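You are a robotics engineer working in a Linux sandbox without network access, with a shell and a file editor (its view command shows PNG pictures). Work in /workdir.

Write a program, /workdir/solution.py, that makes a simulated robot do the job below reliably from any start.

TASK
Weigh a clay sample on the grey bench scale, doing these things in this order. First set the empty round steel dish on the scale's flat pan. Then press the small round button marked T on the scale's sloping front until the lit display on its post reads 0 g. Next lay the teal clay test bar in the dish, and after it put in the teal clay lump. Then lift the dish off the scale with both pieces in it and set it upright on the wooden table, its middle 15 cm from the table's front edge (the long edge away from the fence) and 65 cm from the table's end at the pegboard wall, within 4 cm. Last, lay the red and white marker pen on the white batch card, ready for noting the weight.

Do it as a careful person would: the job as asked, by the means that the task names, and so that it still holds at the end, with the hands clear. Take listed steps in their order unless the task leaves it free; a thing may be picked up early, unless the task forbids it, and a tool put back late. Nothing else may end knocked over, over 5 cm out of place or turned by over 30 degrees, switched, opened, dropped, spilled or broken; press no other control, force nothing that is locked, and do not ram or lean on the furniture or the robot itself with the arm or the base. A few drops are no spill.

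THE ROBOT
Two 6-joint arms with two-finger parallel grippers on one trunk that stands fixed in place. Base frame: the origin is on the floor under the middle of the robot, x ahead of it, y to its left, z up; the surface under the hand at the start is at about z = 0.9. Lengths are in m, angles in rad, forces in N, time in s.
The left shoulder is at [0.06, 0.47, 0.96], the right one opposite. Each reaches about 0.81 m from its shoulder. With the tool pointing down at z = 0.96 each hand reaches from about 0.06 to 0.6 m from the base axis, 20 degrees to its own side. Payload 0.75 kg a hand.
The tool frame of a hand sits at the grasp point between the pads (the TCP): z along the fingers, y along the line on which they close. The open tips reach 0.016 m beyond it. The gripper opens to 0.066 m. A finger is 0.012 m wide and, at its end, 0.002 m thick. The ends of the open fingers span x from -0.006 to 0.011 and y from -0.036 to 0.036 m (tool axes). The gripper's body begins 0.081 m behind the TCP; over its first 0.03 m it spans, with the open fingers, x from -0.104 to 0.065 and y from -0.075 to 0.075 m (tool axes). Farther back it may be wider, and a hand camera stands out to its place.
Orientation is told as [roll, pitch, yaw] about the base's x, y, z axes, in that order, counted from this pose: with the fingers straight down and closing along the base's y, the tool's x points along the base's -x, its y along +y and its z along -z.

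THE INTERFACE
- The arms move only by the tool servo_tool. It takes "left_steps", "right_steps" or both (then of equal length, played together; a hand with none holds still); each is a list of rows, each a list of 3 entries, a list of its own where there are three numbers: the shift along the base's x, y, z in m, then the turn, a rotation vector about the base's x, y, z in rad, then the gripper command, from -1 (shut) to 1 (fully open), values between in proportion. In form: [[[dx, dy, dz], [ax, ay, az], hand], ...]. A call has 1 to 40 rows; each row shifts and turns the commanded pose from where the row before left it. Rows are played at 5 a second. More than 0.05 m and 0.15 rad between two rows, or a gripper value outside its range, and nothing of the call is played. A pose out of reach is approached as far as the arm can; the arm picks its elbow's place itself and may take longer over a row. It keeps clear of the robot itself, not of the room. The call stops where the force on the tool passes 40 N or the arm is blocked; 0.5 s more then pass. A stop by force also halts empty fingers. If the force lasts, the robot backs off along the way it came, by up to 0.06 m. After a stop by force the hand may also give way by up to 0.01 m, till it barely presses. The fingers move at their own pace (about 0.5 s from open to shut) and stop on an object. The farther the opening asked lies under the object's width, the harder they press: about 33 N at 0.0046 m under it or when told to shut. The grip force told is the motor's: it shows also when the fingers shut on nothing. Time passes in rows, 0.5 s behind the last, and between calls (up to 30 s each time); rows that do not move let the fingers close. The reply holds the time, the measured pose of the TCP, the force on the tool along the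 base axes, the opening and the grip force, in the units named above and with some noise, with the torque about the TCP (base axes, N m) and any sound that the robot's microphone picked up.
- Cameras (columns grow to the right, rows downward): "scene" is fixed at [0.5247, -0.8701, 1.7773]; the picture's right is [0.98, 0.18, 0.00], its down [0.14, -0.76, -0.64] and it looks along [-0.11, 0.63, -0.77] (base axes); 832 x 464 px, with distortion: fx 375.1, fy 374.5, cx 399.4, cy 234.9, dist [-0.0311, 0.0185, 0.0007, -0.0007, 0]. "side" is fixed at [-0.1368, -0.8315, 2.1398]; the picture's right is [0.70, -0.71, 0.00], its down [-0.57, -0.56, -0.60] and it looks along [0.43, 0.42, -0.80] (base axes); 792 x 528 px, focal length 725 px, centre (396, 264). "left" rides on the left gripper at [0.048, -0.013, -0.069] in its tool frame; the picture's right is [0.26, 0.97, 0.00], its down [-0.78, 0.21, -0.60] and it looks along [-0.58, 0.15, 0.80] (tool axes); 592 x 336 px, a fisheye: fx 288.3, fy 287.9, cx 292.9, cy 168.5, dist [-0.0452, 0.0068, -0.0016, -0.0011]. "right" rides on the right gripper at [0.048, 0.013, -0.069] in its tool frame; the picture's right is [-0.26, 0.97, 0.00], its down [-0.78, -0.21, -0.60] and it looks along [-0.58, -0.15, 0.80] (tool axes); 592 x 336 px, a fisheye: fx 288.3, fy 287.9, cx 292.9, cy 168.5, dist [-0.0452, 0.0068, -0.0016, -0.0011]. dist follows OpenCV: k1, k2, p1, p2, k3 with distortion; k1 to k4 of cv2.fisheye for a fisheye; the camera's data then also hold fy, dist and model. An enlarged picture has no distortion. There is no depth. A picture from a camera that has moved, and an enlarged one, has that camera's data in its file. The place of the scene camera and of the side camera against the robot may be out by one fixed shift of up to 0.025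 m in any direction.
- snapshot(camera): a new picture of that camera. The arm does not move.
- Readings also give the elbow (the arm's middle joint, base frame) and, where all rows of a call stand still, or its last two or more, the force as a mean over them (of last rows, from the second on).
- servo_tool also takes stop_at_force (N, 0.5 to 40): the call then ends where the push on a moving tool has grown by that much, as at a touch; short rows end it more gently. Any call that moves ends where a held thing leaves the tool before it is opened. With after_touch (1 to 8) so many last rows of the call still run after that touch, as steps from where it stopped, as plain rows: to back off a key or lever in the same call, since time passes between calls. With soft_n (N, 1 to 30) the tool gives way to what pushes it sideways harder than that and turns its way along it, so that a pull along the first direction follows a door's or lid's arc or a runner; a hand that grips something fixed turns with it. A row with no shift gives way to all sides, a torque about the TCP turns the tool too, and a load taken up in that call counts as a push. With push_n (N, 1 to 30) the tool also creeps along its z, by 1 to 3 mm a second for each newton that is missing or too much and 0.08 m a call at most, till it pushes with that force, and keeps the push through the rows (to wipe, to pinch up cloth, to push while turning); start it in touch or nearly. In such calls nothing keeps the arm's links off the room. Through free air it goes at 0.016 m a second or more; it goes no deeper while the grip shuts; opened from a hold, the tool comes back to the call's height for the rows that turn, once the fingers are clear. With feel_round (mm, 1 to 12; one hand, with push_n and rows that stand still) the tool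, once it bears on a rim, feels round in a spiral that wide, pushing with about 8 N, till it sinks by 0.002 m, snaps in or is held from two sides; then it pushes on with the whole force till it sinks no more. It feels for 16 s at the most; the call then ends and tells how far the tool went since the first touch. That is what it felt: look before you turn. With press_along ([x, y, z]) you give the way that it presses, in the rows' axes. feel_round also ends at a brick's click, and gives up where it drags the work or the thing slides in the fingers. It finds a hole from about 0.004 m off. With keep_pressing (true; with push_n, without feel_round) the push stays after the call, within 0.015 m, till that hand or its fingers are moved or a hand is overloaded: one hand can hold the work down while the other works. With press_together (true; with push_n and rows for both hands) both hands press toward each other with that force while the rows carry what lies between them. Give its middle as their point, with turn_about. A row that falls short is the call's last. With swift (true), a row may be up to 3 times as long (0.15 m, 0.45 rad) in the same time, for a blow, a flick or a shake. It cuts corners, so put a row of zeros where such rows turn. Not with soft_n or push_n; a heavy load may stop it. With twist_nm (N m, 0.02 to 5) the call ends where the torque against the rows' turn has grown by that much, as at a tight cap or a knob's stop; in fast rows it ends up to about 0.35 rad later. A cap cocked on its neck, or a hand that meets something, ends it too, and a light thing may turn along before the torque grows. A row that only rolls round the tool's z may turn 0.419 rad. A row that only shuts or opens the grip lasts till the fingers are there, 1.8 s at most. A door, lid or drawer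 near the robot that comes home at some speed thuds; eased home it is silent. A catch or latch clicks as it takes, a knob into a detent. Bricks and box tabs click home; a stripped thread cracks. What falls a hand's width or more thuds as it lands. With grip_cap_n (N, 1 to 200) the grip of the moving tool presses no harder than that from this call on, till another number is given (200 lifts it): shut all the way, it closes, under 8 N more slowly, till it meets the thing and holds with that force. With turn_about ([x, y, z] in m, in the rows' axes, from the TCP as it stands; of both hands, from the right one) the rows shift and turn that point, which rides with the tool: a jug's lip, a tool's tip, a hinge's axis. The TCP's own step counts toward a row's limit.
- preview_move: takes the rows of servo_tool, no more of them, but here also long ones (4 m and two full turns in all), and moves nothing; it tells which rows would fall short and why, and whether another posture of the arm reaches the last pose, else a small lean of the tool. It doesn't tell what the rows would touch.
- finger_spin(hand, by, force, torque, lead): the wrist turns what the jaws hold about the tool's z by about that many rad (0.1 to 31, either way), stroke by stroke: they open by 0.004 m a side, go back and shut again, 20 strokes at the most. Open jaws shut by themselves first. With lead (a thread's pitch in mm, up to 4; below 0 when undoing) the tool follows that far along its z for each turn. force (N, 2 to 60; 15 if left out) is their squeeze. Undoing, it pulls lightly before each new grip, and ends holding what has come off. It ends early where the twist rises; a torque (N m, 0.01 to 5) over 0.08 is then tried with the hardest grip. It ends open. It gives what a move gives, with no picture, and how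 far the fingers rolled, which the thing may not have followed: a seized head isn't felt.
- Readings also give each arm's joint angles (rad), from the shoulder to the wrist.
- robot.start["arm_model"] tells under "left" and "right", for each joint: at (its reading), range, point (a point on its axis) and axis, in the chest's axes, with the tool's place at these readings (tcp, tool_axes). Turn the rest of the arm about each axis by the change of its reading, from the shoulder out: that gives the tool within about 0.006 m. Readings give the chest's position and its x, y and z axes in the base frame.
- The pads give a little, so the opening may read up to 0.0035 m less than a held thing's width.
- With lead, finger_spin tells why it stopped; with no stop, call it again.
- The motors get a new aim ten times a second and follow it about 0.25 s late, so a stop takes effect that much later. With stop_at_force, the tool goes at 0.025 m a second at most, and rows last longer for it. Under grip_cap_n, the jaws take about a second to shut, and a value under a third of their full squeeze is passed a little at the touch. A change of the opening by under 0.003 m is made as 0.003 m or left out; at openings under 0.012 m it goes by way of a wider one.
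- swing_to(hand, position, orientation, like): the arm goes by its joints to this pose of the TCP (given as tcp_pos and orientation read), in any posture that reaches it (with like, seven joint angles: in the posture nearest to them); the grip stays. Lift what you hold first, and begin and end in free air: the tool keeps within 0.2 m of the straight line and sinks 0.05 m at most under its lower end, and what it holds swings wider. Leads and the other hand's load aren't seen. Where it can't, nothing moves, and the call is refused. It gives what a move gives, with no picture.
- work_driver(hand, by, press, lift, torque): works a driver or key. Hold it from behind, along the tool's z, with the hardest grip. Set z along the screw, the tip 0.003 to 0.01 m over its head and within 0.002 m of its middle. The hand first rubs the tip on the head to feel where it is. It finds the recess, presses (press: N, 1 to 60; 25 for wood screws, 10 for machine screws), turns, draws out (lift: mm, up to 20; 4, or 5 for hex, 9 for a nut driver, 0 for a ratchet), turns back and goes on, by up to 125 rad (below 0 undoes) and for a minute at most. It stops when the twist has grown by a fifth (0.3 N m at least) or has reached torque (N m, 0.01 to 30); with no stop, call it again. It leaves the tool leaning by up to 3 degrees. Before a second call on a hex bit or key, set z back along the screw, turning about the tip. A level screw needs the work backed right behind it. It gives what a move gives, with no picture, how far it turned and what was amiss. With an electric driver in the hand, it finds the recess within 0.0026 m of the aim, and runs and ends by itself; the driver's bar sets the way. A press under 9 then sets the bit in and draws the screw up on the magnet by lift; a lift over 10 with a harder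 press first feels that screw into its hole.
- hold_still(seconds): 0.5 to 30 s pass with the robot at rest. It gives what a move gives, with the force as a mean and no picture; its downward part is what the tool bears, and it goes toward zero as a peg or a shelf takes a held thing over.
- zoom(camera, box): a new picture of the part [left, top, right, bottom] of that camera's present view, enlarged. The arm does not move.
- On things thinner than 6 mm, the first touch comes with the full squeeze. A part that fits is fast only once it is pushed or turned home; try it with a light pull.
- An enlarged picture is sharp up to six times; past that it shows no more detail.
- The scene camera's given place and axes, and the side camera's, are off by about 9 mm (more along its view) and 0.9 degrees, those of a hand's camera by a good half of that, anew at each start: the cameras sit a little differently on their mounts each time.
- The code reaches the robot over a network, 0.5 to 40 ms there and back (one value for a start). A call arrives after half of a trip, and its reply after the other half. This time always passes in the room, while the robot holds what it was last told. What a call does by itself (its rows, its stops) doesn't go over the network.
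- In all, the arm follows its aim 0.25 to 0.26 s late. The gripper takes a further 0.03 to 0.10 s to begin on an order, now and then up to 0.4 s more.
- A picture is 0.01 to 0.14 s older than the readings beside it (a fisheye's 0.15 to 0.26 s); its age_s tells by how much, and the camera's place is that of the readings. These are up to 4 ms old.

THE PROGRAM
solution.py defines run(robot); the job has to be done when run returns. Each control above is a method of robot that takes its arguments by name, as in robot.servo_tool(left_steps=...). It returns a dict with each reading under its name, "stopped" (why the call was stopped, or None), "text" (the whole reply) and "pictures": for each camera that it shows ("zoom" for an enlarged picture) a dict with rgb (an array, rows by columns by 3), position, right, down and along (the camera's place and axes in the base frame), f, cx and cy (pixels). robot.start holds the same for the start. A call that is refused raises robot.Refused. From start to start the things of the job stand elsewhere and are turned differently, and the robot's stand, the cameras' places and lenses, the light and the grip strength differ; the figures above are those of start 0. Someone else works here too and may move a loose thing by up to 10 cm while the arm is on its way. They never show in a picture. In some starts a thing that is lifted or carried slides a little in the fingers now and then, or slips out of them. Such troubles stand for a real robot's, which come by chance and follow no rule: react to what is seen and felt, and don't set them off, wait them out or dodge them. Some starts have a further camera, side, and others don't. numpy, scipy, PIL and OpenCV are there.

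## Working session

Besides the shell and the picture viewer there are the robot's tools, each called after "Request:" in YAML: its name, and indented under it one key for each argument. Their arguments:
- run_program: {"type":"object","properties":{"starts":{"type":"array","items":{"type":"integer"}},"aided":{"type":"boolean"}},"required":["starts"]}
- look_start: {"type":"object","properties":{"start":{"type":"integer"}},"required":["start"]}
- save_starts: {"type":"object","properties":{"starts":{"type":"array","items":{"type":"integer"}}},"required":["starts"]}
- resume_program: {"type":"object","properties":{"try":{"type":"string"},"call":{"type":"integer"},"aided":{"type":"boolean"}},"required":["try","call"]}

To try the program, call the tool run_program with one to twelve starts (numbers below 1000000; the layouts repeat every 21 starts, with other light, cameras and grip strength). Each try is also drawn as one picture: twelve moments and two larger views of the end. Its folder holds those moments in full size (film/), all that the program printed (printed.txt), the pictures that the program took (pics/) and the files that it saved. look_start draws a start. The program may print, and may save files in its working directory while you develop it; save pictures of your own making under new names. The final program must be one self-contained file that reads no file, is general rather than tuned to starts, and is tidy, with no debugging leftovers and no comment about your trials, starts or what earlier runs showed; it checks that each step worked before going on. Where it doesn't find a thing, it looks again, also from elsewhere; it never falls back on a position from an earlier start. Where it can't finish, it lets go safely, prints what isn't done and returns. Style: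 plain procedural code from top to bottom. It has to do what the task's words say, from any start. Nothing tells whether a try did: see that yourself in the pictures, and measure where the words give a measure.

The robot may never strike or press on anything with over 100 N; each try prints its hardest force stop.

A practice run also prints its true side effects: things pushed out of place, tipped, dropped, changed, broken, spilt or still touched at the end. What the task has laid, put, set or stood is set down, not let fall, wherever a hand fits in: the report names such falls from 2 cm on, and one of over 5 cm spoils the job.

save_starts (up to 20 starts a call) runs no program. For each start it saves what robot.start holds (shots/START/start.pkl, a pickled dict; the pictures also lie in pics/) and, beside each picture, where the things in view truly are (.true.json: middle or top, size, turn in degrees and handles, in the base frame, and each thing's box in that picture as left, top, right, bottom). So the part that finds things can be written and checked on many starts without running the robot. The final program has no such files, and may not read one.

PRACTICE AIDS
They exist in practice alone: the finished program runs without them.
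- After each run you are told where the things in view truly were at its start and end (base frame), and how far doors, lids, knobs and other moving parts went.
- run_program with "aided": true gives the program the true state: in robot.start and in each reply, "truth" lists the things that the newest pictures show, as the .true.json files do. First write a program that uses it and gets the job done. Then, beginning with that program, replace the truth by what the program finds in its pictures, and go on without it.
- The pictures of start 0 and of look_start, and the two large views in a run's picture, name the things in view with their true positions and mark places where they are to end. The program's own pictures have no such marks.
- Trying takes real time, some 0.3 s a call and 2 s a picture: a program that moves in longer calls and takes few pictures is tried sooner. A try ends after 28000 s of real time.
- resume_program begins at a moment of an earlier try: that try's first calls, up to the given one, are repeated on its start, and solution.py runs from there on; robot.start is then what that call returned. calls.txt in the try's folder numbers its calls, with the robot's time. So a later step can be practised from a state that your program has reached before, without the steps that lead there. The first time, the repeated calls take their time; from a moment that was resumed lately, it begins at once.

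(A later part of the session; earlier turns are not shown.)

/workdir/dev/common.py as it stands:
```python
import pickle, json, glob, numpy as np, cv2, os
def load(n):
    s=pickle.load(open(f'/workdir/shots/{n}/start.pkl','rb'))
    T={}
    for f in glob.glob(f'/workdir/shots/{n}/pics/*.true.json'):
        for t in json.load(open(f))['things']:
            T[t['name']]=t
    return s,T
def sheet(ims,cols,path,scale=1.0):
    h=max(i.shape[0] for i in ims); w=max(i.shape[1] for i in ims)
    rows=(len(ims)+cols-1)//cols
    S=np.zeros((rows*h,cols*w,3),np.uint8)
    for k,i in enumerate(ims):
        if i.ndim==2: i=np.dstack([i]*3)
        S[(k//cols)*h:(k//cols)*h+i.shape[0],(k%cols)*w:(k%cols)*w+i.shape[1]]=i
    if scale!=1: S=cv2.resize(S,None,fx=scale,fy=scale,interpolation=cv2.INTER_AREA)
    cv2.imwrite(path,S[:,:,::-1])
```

View /workdir/view/scene_0.png

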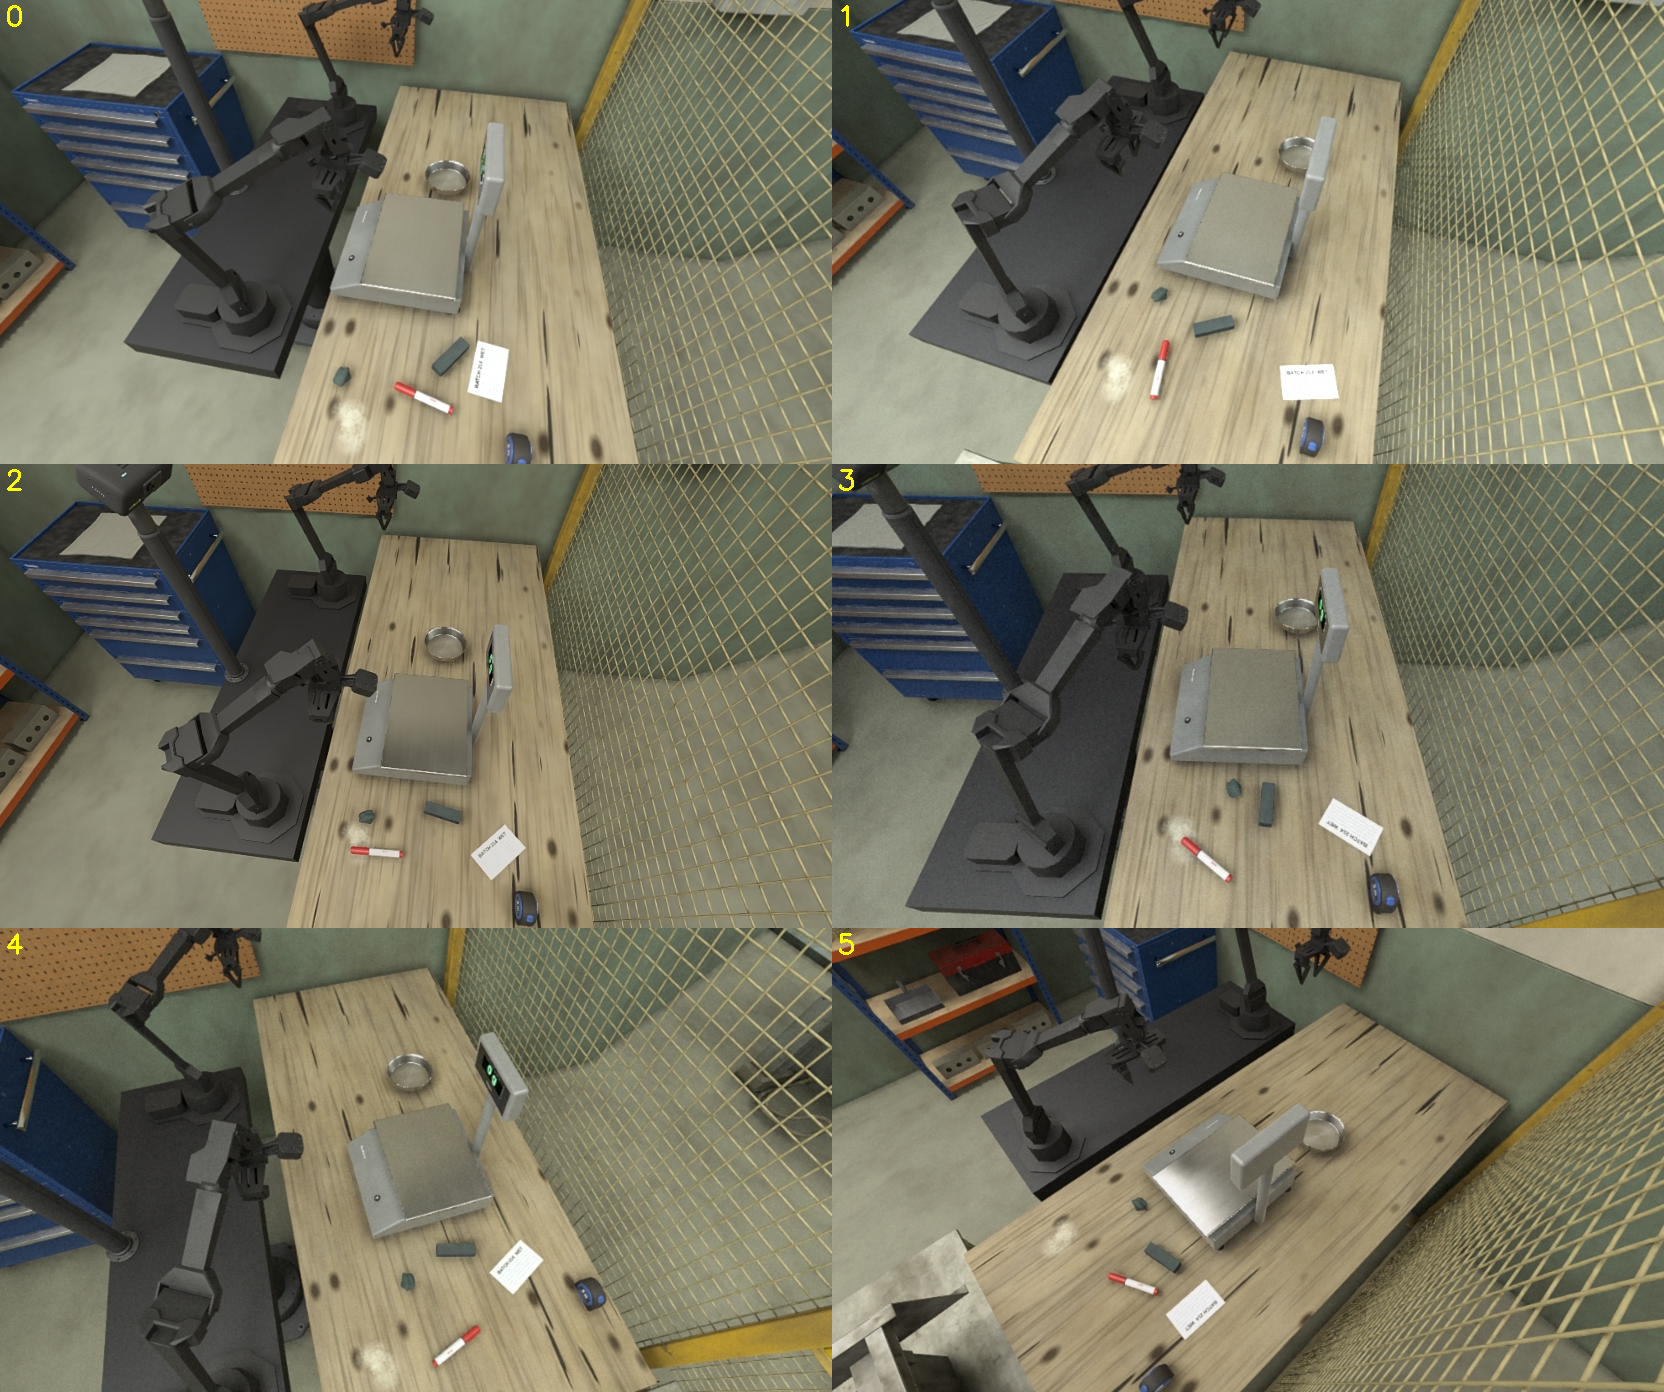

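View /workdir/view/scene_1.png

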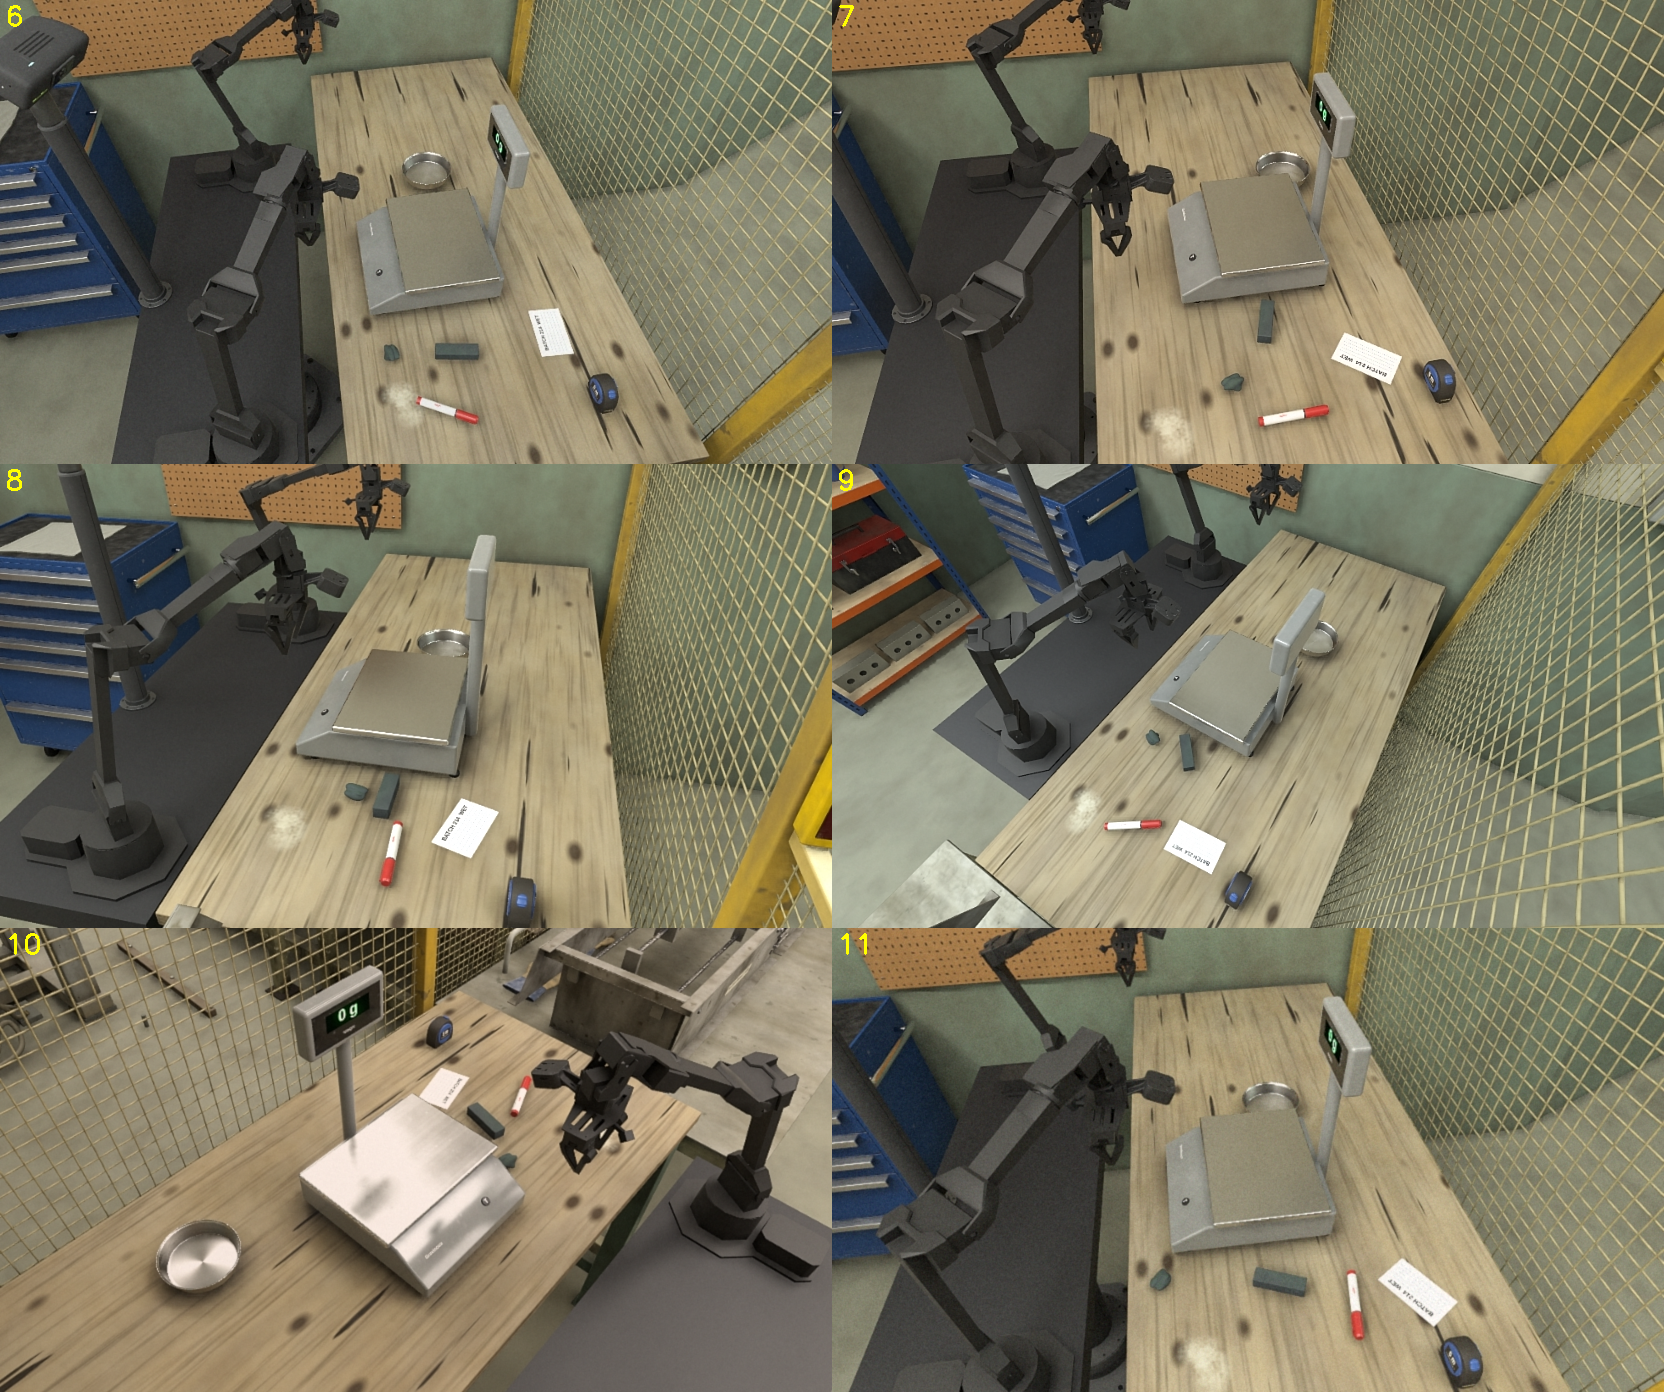

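View /workdir/view/side_0.png

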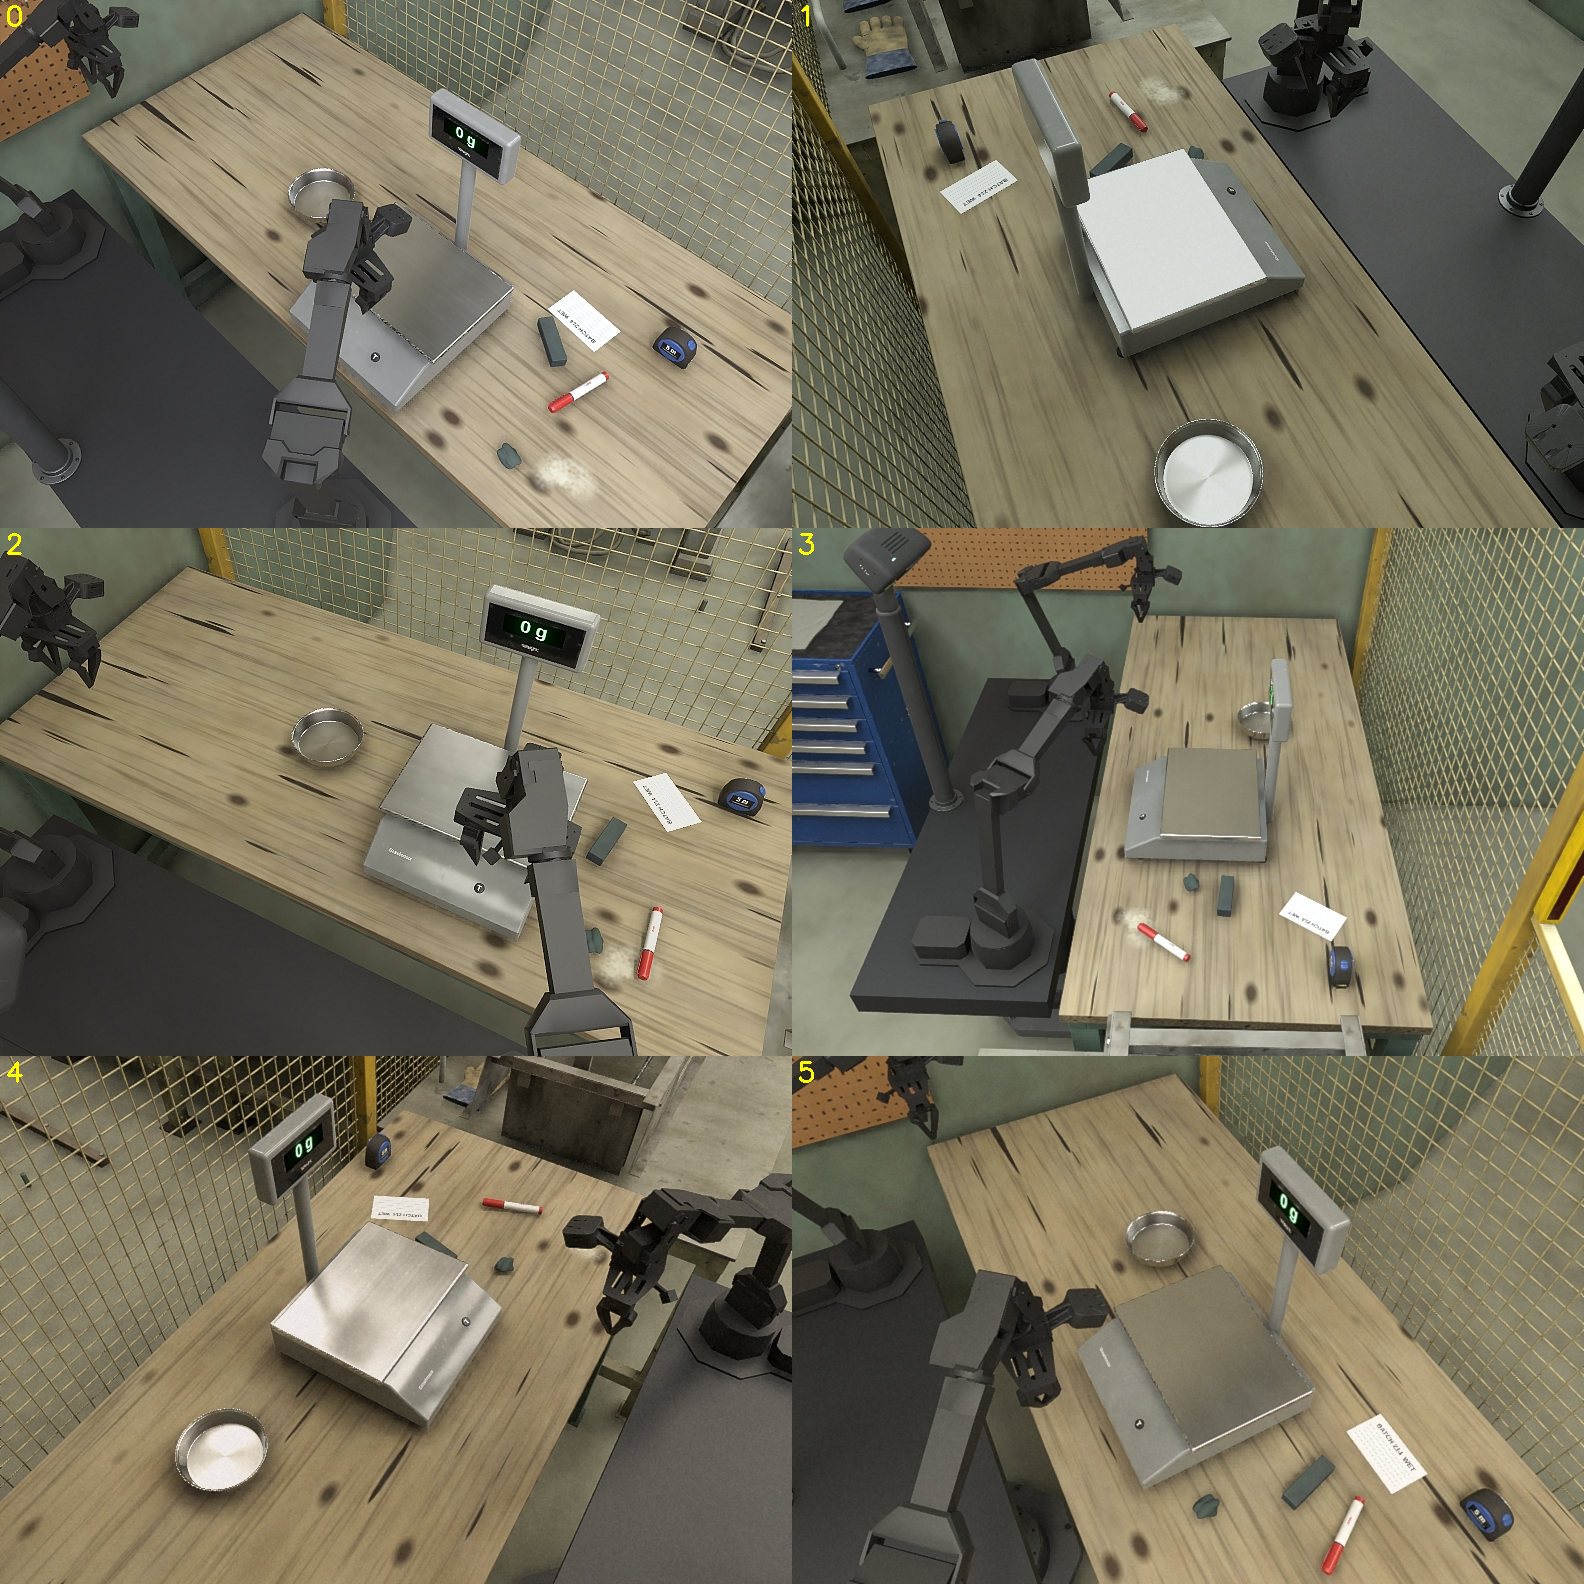

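```bash
cd /workdir/dev; cat >> common.py <<'E'
def project(p,P):
    P=np.asarray(P,float); d=P-p['position']
    x=d@p['right']; y=d@p['down']; z=d@p['along']
    m=p.get('model'); fy=p.get('fy',p['f'])
    if m=='fisheye':
        r=np.hypot(x,y)+1e-12; th=np.arctan2(r,z); k=p['dist']
        td=th*(1+k[0]*th**2+k[1]*th**4+k[2]*th**6+k[3]*th**8)
        a,b=x/r*td,y/r*td
    else:
        a,b=x/z,y/z
        if m=='radial':
            k1,k2,p1,p2,k3=p['dist']; r2=a*a+b*b; g=1+k1*r2+k2*r2*r2+k3*r2**3
            a,b=a*g+2*p1*a*b+p2*(r2+2*a*a), b*g+p1*(r2+2*b*b)+2*p2*a*b
    return np.stack([p['cx']+p['f']*a,p['cy']+fy*b],-1)
E
cat > t3.py <<'E'
from common import *
for n in range(0,40):
    s,T=load(n)
    out=[]
    for cam in ['scene','side','right','left']:
        tt={t['name']:t for t in json.load(open(f'/workdir/shots/{n}/pics/000_{cam}.true.json'))['things']}
        for k in ['bench scale tare button','clay lump']:
            if k in tt:
                b=tt[k]['box']; c=np.array([b[0]+b[2],b[1]+b[3]])/2
                e=c-project(s['pictures'][cam],tt[k]['centre'])
                out.append('%s %s %5.1f %5.1f'%(cam,k[-4:],*np.degrees(e/s['pictures'][cam]['f'])))
    tb=T.get('side table')
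    print(n,' | '.join(out), (np.round([tb['top'][0]-.35,tb['top'][1]+.795],3), tb['yaw']) if tb else '')
E
python3 t3.py
cat > t4.py <<'E'
from common import *
ims=[]
for n in [0,1,2,3,12,15]:
    s,T=load(n)
    for c in ['right','left']:
        ims.append(s['pictures'][c]['rgb'])
sheet(ims,3,'/workdir/view/a.png')
E
python3 t4.py
```

```text
Traceback (most recent call last):
  File "/workdir/dev/t3.py", line 9, in <module>
    b=tt[k]['box']; c=np.array([b[0]+b[2],b[1]+b[3]])/2
      ~~~~~^^^^^^^
KeyError: 'box'
```

View /workdir/view/a.png

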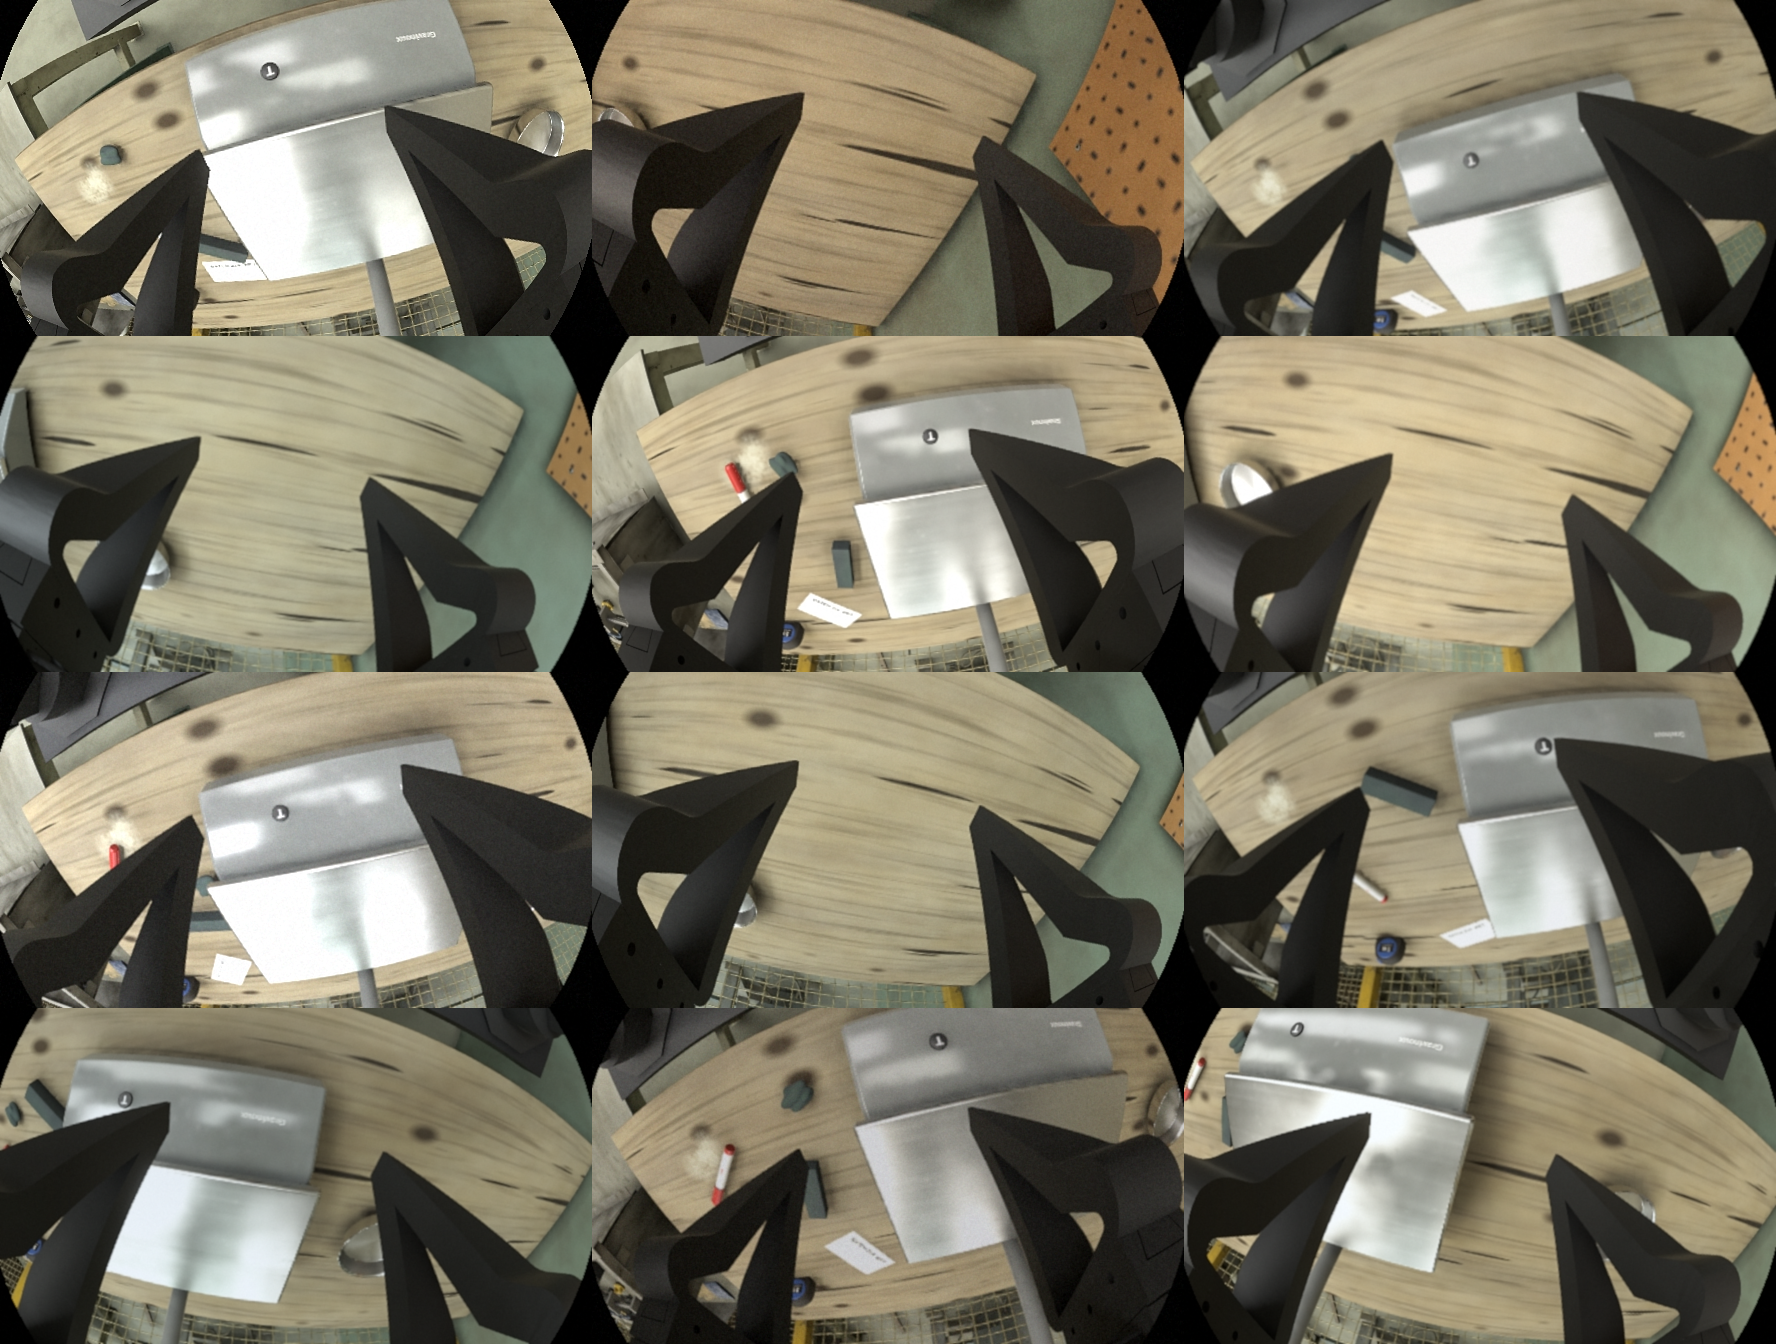

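```bash
cd /workdir/dev; sed -i "s/if k in tt:/if k in tt and 'box' in tt[k]:/" t3.py; python3 t3.py | cut -c1-230; cat > /workdir/solution.py <<'E'
import numpy as np, pickle, os, sys
def project(p,P):
    P=np.asarray(P,float); d=P-p['position']
    x=d@p['right']; y=d@p['down']; z=d@p['along']
    return np.array([p['cx']+p['f']*x/z,p['cy']+p['f']*y/z])
def run(robot):
    s=robot.start
    print(os.getcwd(), sys.version, [m for m in dir(robot) if not m.startswith('_')])
    T={t['name']:t for t in s['truth']} if isinstance(s['truth'],list) else s['truth']
    print(s['truth'])
    out=[]
    def z(cam,P,w):
        p=s['pictures'][cam]; c=project(p,P); H,W=p['rgb'].shape[:2]
        h=w*H/W
        r=robot.zoom(camera=cam,box=[int(max(0,c[0]-w/2)),int(max(0,c[1]-h/2)),int(min(W,c[0]+w/2)),int(min(H,c[1]+h/2))])
        print(r['text']); print({k:(v if k!='rgb' else v.shape) for k,v in r['pictures']['zoom'].items()})
        out.append(r)
    z('scene',np.array(s['right_tcp_pos'])+[0,0,.08],240)
    z('side',np.array(s['right_tcp_pos'])+[0,0,.08],240)
    z('scene',[0.546,0.269,0.92],140)
    z('scene',[0.5,-0.066,1.0],330)
    z('scene',[0.55,-0.35,0.9],280)
    z('side',[0.5,-0.066,1.1],450)
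    r=robot.zoom(camera='right',box=[150,50,450,230]); out.append(r)
    print({k:(v if k!='rgb' else v.shape) for k,v in r['pictures']['zoom'].items()})
    r=robot.servo_tool(right_steps=[[[0,0,0.01],[0,0,0.14],1]]*11); print(r['text']); print(r.keys(), r['pictures'].keys()); out.append(r)
    z('scene',np.array(r['right_tcp_pos'])+[0,0,.08],240)
    r=robot.servo_tool(right_steps=[[[0,0,0.0],[0,0,0.0],-1]]*3); print(r['text']); out.append(r)
    z('scene',np.array(r['right_tcp_pos'])+[0,0,.08],240)
    r=robot.snapshot(camera='right'); print(r['text']); out.append(r)
    r=robot.preview_move(right_steps=[[[0.3,0,0.0],[0,0,0.0],-1],[[0.3,0,0.0],[0,0,0.0],-1]]); print(r)
    pickle.dump(out,open('out.pkl','wb'))
E
```

```text
0 scene tton  -0.9  -0.6 | scene lump  -1.0  -0.5 | side tton   0.5   0.2 | side lump   0.6   0.3 | right tton  -0.7   1.6 | right lump   0.1   2.1 
1 scene tton  -0.1  -0.3 | scene lump  -0.1  -0.1 | side tton  -0.1   0.4 | side lump  -0.1   0.1 | right tton  -1.6   1.4 (array([0.235, 0.825]), -90.0)
2 scene tton   0.4   1.0 | scene lump   0.5   1.1 | side tton   0.6  -0.5 | side lump   0.7  -0.5 | right tton  -1.2   2.4 | right lump  -1.2   0.3 (array([0.235, 0.825]), -90.0)
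3 scene tton  -0.7  -0.2 | scene lump  -0.8  -0.3 | side tton  -0.1  -0.5 | side lump  -0.2  -0.6 | right tton  -0.4   2.4 | right lump  -1.3   2.4 
4 scene tton  -0.3  -0.0 | scene lump  -0.6   0.1 | side tton   0.5  -0.8 | side lump   0.3  -0.8 | right tton   0.0   0.5 | right lump   0.4   1.5 (array([0.285, 0.875]), -90.0)
5 scene lump   0.6  -0.8 | side tton  -0.5   0.3 | side lump  -0.4   0.3 | right tton   0.9   0.8 | right lump   3.0   1.6 
6 scene tton   1.3   0.3 | scene lump   1.5   0.3 | side tton  -0.1  -0.7 | side lump   0.1  -0.7 | right tton   0.4   0.7 | right lump   2.5   0.7 (array([0.285, 0.925]), -90.0)
7 scene tton   0.0  -0.5 | scene lump  -0.2  -0.4 | side tton  -0.4  -0.5 | side lump  -0.7  -0.6 | right lump   0.4  -1.7 
8 scene tton   0.4  -0.0 | scene lump   0.4  -0.1 | side tton  -0.2  -0.3 | side lump  -0.3  -0.3 | right tton   0.1   0.7 | right lump  -1.4  -1.1 
9 scene lump  -0.9  -0.4 | side tton  -0.4   0.0 | side lump  -0.4   0.1 | right tton  -1.4   1.6 | right lump  -1.2   0.3 
10 scene tton  -0.1  -0.3 | scene lump   0.1  -0.3 | side lump  -0.1  -0.9 | right tton  -1.9   1.7 | right lump  -2.4   0.6 (array([0.235, 0.925]), -90.0)
11 scene tton   1.7  -1.1 | scene lump   1.8  -1.4 | side lump   0.3  -0.1 | right tton   0.2   2.2 | right lump  -0.0   1.5 
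12 scene lump  -0.9  -0.1 | side tton  -0.4  -0.3 | side lump  -0.6  -0.1 | right tton  -2.4  -4.0 | left tton  -3.2   1.2 | left lump  -2.0   2.3 
13 scene tton  -0.7  -1.6 | scene lump  -1.0  -1.5 | side lump  -0.3   0.8 | right tton   2.0   0.6 | right lump   2.3   0.4 
14 scene tton   0.4  -0.6 | scene lump   0.6  -0.9 | side lump   0.3  -0.6 | right tton  -1.8   0.4 | right lump   0.0   1.3 
15 scene tton   0.5   0.3 | scene lump   0.6   0.5 | side lump  -0.0  -0.4 | right tton  -3.7  -0.1 | right lump  -1.8   0.3 | left tton   4.0   2.9 | left lump   4.0   1.8 
16 scene tton  -0.8   0.7 | scene lump  -1.1   1.0 | side tton  -0.2  -0.1 | side lump  -0.1  -0.0 | right tton   0.3   1.5 | right lump   1.1   1.6 
17 scene lump  -0.9  -0.2 | side tton  -0.0  -0.3 | side lump   0.0  -0.5 | right tton  -3.7  -0.4 | right lump  -3.2  -0.6 
18 scene tton   1.1  -1.0 | scene lump   0.9  -1.0 | side tton  -0.5  -0.1 | side lump  -0.4  -0.2 | right tton  -0.3  -1.8 | right lump   0.5  -1.0 (array([0.235, 0.925]), -90.0)
19 scene tton   0.0   0.5 | scene lump   0.1   0.6 | side tton  -0.1  -0.9 | side lump   0.0  -0.8 | right tton   1.4   2.0 | right lump   1.8   3.0 (array([0.285, 0.975]), -90.0)
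20 scene tton   0.6   0.2 | scene lump   0.5   0.4 | side tton  -0.9  -0.1 | side lump  -0.9  -0.1 | right tton  -0.9  -1.0 | right lump  -0.4  -1.3 (array([0.285, 0.775]), -90.0)
21 scene tton  -0.1  -0.3 | scene lump  -0.3   0.0 | side tton  -0.5   0.2 | side lump  -0.5   0.3 | right tton   0.7  -0.4 | right lump   1.0   0.8 (array([0.285, 0.675]), -90.0)
22 scene lump   0.7  -0.3 | side tton   0.6   0.1 | side lump   0.8   0.2 | right tton  -1.6   1.9 | right lump  -2.1   1.7 
23 scene lump   1.0   1.3 | side tton   0.8   0.5 | side lump   0.8   0.6 | right tton  -1.3   0.2 | right lump  -2.6  -1.4 
24 scene tton   0.2   1.0 | scene lump   0.3   1.1 | side tton   0.4  -0.4 | side lump   0.4  -0.3 | right tton  -1.8   2.4 | right lump  -1.6   2.3 (array([0.235, 0.925]), -90.0)
25 scene tton  -1.2   0.6 | scene lump  -1.3   0.8 | side tton  -0.4  -0.3 | side lump  -0.4  -0.4 | right tton  -0.4  -0.3 | right lump   0.1   0.8 
26 scene tton   0.6   1.5 | scene lump   0.5   2.0 | side tton   0.2   0.3 | side lump   0.3   0.4 | right tton   1.2  -0.2 | right lump   1.8   0.7 
27 scene tton   0.2   0.6 | scene lump   0.2   0.5 | side tton   0.3  -0.9 | side lump   0.2  -0.9 | right tton  -0.3   0.7 (array([0.285, 0.925]), -90.0)
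28 scene tton   1.1  -0.9 | scene lump   1.0  -1.3 | side lump   0.6   0.4 | right lump  -1.0  -2.6 
29 scene tton   0.6  -0.9 | scene lump   0.8  -0.8 | side tton  -0.1  -0.5 | side lump  -0.1  -0.6 | right tton  -0.0  -1.8 | right lump  -1.3  -2.6 (array([0.235, 0.975]), -90.0)
30 scene tton  -0.4  -0.5 | scene lump  -0.4  -0.5 | side tton   0.9  -0.9 | side lump   0.8  -0.8 | right tton  -1.8   1.0 | right lump  -1.4  -1.6 
31 scene tton  -0.9  -0.6 | scene lump  -1.1  -0.7 | side tton   0.1  -0.6 | side lump   0.0  -0.7 | right tton   0.2   0.5 | right lump   0.1  -0.8 
32 scene tton  -0.1  -0.6 | scene lump  -0.1  -0.6 | side lump  -0.0  -0.4 | right tton   0.3   0.4 | right lump   0.3   0.3 
33 scene tton  -0.5  -0.7 | scene lump  -0.8  -0.6 | side tton  -0.0  -0.5 | side lump   0.0  -0.7 | right lump   3.5  -2.2 | left tton  -2.9  -0.7 | left lump  -1.6   1.4 
34 scene tton   0.3   0.1 | scene lump   0.2   0.0 | side tton  -0.1  -0.9 | side lump  -0.1  -0.7 | right tton   3.0  -1.2 | right lump   3.2  -0.9 (array([0.235, 0.925]), -90.0)
35 scene tton   1.2  -0.2 | scene lump   1.0  -0.5 | side tton   0.2  -0.0 | side lump   0.1  -0.1 | right tton  -3.0   0.6 (array([0.235, 0.825]), -90.0)
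36 scene tton  -0.3   0.0 | scene lump  -0.6   0.1 | side tton  -0.5   0.0 | side lump  -0.5  -0.1 | right lump   2.8  -2.3 | left tton   5.2   2.5 | left lump   5.2   1.1 (array([0.235, 0.975]), -90.0)
37 scene tton  -1.4  -0.9 | scene lump  -1.4  -0.9 | side tton   0.3   0.6 | side lump   0.4   0.7 | right tton   2.0   0.5 | right lump   1.7   0.9 (array([0.335, 0.925]), -90.0)
38 scene tton  -0.1   0.1 | scene lump  -0.1  -0.0 | side tton  -0.1  -0.2 | side lump   0.1  -0.3 | right tton  -3.5   0.6 | right lump  -3.0   0.1 
39 scene tton   0.6  -0.9 | scene lump   0.4  -1.3 | side tton  -0.2  -0.7 | side lump  -0.2  -0.6 | right tton  -1.6  -1.5 | right lump  -0.7  -0.8 
```

Request:
run_program:
  starts: [8]
  aided: true

```text
start 8: the program ran to its end; ended at 4 s after 13 calls; force stops 0; side effects: none; picture: runs/003_start8/film.png
truly, at the start (base frame, m): steel parts dish middle [0.546, 0.269, 0.921], turned -113.0 degrees; bench scale pan top [0.51, -0.066, 1.005], turned -90.0 degrees; bench scale tare button middle [0.346, -0.126, 0.964], slid to -0.0 (shut 0.0, open 0.002); clay test bar middle [0.52, -0.296, 0.912], turned -90.0 degrees; clay lump middle [0.458, -0.293, 0.909], turned -26.0 degrees; marker pen middle [0.559, -0.429, 0.909], turned -87.0 degrees; batch card middle [0.676, -0.337, 0.901], turned 73.0 degrees; bench scale middle [0.49, -0.066, 1.11], turned -90.0 degrees
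truly, at the end (base frame, m): steel parts dish middle [0.546, 0.269, 0.921], turned -113.0 degrees; bench scale pan top [0.51, -0.066, 1.005], turned -90.0 degrees; bench scale tare button middle [0.346, -0.126, 0.964], slid to -0.0 (shut 0.0, open 0.002); clay test bar middle [0.52, -0.296, 0.912], turned -90.0 degrees; clay lump middle [0.458, -0.293, 0.909], turned -26.0 degrees; marker pen middle [0.559, -0.429, 0.909], turned -87.0 degrees; batch card middle [0.676, -0.337, 0.901], turned 73.0 degrees; bench scale middle [0.49, -0.066, 1.11], turned -90.0 degrees
truly, parts that move: bench scale tare button slides from 0 (shut) to 2 (open) mm: -0 at the start, -0 to -0 on the way, -0 at the end
eft_width: 0.0659
left_gripper_force: 0.0
left_joint angles: [-0.002, -0.335, 0.0, 1.581, 0.0, 1.904, -0.003]
left_elbow: [0.0179, 0.4699, 1.2629]
right_tcp_pos: [0.3082, -0.1754, 1.2063]
right_orientation: [0.005, -0.004, 0.578]
right_force: [4.3, 2.6, 7.6]
right_mean force: [-2.68, -3.41, -1.75]
right_ft_torque: [-0.37, 0.16, -0.03]
right_width: 0.0
right_gripper_force: 24.8
right_joint angles: [0.869, 0.279, 0.0, 0.67, 0.005, 2.187, 0.293]
right_elbow: [0.15, -0.363, 1.2318]
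right joints allow a turn about the tool's z of: [2.618, -3.316]
chest position: [0.0, 0.0001, 0.9601]
chest axes: [[1.0, 0.0, 0.0], [0.0, 1.0, 0.0], [0.0, 0.0, 1.0]]
3.40 times; it has an f, cx and cy of its own
{'position': array([ 0.7176, -1.1232,  1.7051]), 'right': array([0.9798, 0.1999, 0.    ]), 'down': array([ 0.1115, -0.5463, -0.8302]), 'along': array([-0.166 ,  0.8134, -0.5575]), 'f': 2089.7, 'cx': 831.0, 'cy': 654.4, 'age_s': 0.125, 'rgb': (461, 832, 3)}
taken
{'stopped': None, 'text': 'right hand would fall short: row 1, 2 (row 1: joint 5 at its end (1 is at the shoulder); short by 0.291 m and 0.0 rad; no clear posture reaches the last pose from here)', 'right hand would fall short': 'row 1, 2 (row 1: joint 5 at its end (1 is at the shoulder); short by 0.291 m and 0.0 rad; no clear posture reaches the last pose from here)', 'truth': [{'name': 'steel parts dish', 'centre': [0.546, 0.269, 0.921], 'size': [0.15, 0.146, 0.042], 'yaw': -113.0, 'tilt': 0, 'foot_top_z': [0.9, 0.942]}, {'name': 'bench scale pan', 'top': [0.51, -0.066, 1.005], 'size': [0.296, 0.22], 'yaw': -90.0}, {'name': 'bench scale tare button', 'centre': [0.346, -0.126, 0.964], 'handles': [[0.346, -0.126, 0.966]], 'moves': 'slides', 'axis': [0.51, 0.0, -0.86], 'now': -0.0, 'shut_open': [0.0, 0.002]}, {'name': 'clay test bar', 'centre': [0.52, -0.296, 0.912], 'size': [0.1, 0.03, 0.025], 'yaw': -90.0, 'tilt': 0, 'foot_top_z': [0.9, 0.925]}, {'name': 'clay lump', 'centre': [0.458, -0.293, 0.909], 'size': [0.045, 0.038, 0.028], 'yaw': -26.0, 'tilt': 22, 'foot_top_z': [0.886, 0.932]}, {'name': 'marker pen', 'centre': [0.559, -0.429, 0.909], 'size': [0.135, 0.02, 0.018], 'yaw': -87.0, 'tilt': 0, 'foot_top_z': [0.9, 0.918]}, {'name': 'batch card', 'centre': [0.676, -0.337, 0.901], 'size': [0.127, 0.076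, 0.002], 'yaw': 73.0, 'tilt': 0, 'foot_top_z': [0.9, 0.902]}, {'name': 'bench scale', 'centre': [0.49, -0.066, 1.11], 'size': [0.32, 0.36, 0.42], 'yaw': -90.0, 'tilt': 0, 'foot_top_z': [0.9, 1.32]}], 'pictures': {}}
```

```bash
cd /workdir; ls -R runs | head -70; cat runs/003_start8/calls.txt | cut -c1-200; head -c 600 runs/003_start8/printed.txt; grep -n "times" -A1 runs/003_start8/printed.txt | cut -c1-330 | head -8; grep -n "dict_keys" -B24 runs/003_start8/printed.txt | cut -c1-600
```

```text
runs:
003_start8

runs/003_start8:
calls.txt
film
film.png
out.pkl
pics
printed.txt
solution.py

runs/003_start8/film:
00_0s.png
01_0s.png
02_0s.png
03_0s.png
04_0s.png
05_0s.png
06_4s.png
07_4s.png
08_4s.png
09_4s.png
10_4s.png
11_4s.png

runs/003_start8/pics:
000_left.json
000_left.png
000_right.json
000_right.png
000_scene.json
000_scene.png
000_side.json
000_side.png
001_zoom.json
001_zoom.png
002_zoom.json
002_zoom.png
003_zoom.json
003_zoom.png
004_zoom.json
004_zoom.png
005_zoom.json
005_zoom.png
006_zoom.json
006_zoom.png
007_zoom.json
007_zoom.png
009_zoom.json
009_zoom.png
011_zoom.json
011_zoom.png
012_right.json
012_right.png
1 0.1 s zoom
2 0.1 s zoom
3 0.1 s zoom
4 0.2 s zoom
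5 0.2 s zoom
6 0.3 s zoom
7 0.3 s zoom
8 1.9 s servo_tool
9 1.9 s zoom
10 3.5 s servo_tool
11 3.5 s zoom
12 3.5 s snapshot
13 3.6 s preview_move
/workdir/runs/003_start8 3.13.15 (main, Aug  5 2026, 12:25:43) [GCC 15.3.0] ['Refused', 'start']
[{'name': 'steel parts dish', 'centre': [0.546, 0.269, 0.921], 'size': [0.15, 0.146, 0.042], 'yaw': -113.0, 'tilt': 0, 'foot_top_z': [0.9, 0.942]}, {'name': 'bench scale pan', 'top': [0.51, -0.066, 1.005], 'size': [0.296, 0.22], 'yaw': -90.0}, {'name': 'bench scale tare button', 'centre': [0.346, -0.126, 0.964], 'handles': [[0.346, -0.126, 0.966]], 'moves': 'slides', 'axis': [0.51, 0.0, -0.86], 'now': -0.0, 'shut_open': [0.0, 0.002]}, {'name': 'clay test bar', 'centre': [0.52, -0.296, 0.912], 'size3:3.43 times; it has an f, cx and cy of its own
4-{'position': array([ 0.7176, -1.1232,  1.7051]), 'right': array([0.9798, 0.1999, 0.    ]), 'down': array([ 0.1115, -0.5463, -0.8302]), 'along': array([-0.166 ,  0.8134, -0.5575]), 'f': 2109.5, 'cx': 824.3, 'cy': 580.6, 'age_s': 0.103, 'rgb': (461, 832, 3)}
5:3.30 times; it has an f, cx and cy of its own
6-{'position': array([ 0.2263, -1.5075,  1.8967]), 'right': array([ 0.9899, -0.142 ,  0.    ]), 'down': array([-0.0731, -0.5098, -0.8572]), 'along': array([ 0.1217,  0.8485, -0.515 ]), 'f': 2393.6, 'cx': 570.9, 'cy': 468.6, 'age_s': 0.097, 'rgb': (528, 792, 3)}
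7:5.88 times; it has an f, cx and cy of its own
8-{'position': array([ 0.7176, -1.1232,  1.7051]), 'right': array([0.9798, 0.1999, 0.    ]), 'down': array([ 0.1115, -0.5463, -0.8302]), 'along': array([-0.166 ,  0.8134, -0.5575]), 'f': 3616.6, 'cx': 170.5, 'cy': 524.8, 'age_s': 0.126, 'rgb': (461, 832, 3)}
9:2.49 times; it has an f, cx and cy of its own
10-{'position': array([ 0.7176, -1.1232,  1.7051]), 'right': array([0.9798, 0.1999, 0.    ]), 'down': array([ 0.1115, -0.5463, -0.8302]), 'along': array([-0.166 ,  0.8134, -0.5575]), 'f': 1532.2, 'cx': 419.1, 'cy': 250.2, 'age_s': 0.133, 'rgb': (461, 832, 3)}
13-1.76 times; it has an f, cx and cy of its own
14-{'position': array([ 0.2263, -1.5075,  1.8967]), 'right': array([ 0.9899, -0.142 ,  0.    ]), 'down': array([-0.0731, -0.5098, -0.8572]), 'along': array([ 0.1217,  0.8485, -0.515 ]), 'f': 1276.6, 'cx': 346.7, 'cy': 320.3, 'age_s': 0.101, 'rgb': (528, 792, 3)}
15-{'position': array([ 0.2622, -0.1595,  1.2315]), 'right': array([ 0.2527,  0.9675, -0.007 ]), 'down': array([ 0.7788, -0.1991,  0.5948]), 'along': array([ 0.5741, -0.1558, -0.8039]), 'f': 469.4, 'cx': 278.0, 'cy': 356.4, 'age_s': 0.186, 'rgb': (592, 592, 3)}
16-t: 1.9
17-left_tcp_pos: [0.3002, 0.4704, 1.159]
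18-left_orientation: [0.0, 0.007, -0.002]
19-left_force: [-1.2, 0.9, -1.8]
20-left_ft_torque: [-0.1, -0.29, -0.07]
21-left_width: 0.0659
22-left_gripper_force: 0.2
23-left_joint angles: [-0.002, -0.335, 0.0, 1.581, 0.0, 1.904, -0.003]
24-left_elbow: [0.0179, 0.4699, 1.2629]
25-right_tcp_pos: [0.3079, -0.1749, 1.206]
26-right_orientation: [0.009, -0.005, 0.574]
27-right_force: [-13.3, -14.8, -18.0]
28-right_ft_torque: [0.3, -0.22, -0.04]
29-right_width: 0.0659
30-right_gripper_force: 0.1
31-right_joint angles: [0.869, 0.278, 0.0, 0.675, 0.009, 2.183, 0.298]
32-right_elbow: [0.1499, -0.3641, 1.2321]
33-right hand out of reach, approached as far as the arm can: row 5 (row 5: joint 5 at its end (1 is at the shoulder); short by 0.01 m and 0.122 rad)
34-right joints allow a turn about the tool's z of: [2.618, -3.316]
35-chest position: [0.0, 0.0001, 0.9601]
36-chest axes: [[1.0, 0.0, 0.0], [0.0, 1.0, 0.0], [0.0, 0.0, 1.0]]
37:dict_keys(['stopped', 'text', 't', 'left_tcp_pos', 'left_orientation', 'left_force', 'left_ft_torque', 'left_width', 'left_gripper_force', 'left_joint angles', 'left_elbow', 'right_tcp_pos', 'right_orientation', 'right_force', 'right_ft_torque', 'right_width', 'right_gripper_force', 'right_joint angles', 'right_elbow', 'right hand out of reach, approached as far as the arm can', "right joints allow a turn about the tool's z of", 'chest position', 'chest axes', 'truth', 'pictures']) dict_keys([])
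```

```bash
cd /workdir/dev; python3 -c "
from common import *
r='/workdir/runs/003_start8/pics/'
L=lambda n: cv2.imread(r+n+'.png')[:,:,::-1]
sheet([L('001_zoom'),L('002_zoom'),L('009_zoom'),L('011_zoom'),L('003_zoom'),L('004_zoom')],2,'/workdir/view/a.png')
sheet([L('005_zoom'),L('006_zoom'),L('007_zoom'),L('012_right')],2,'/workdir/view/b.png')
"
```

```text
(no output)
```

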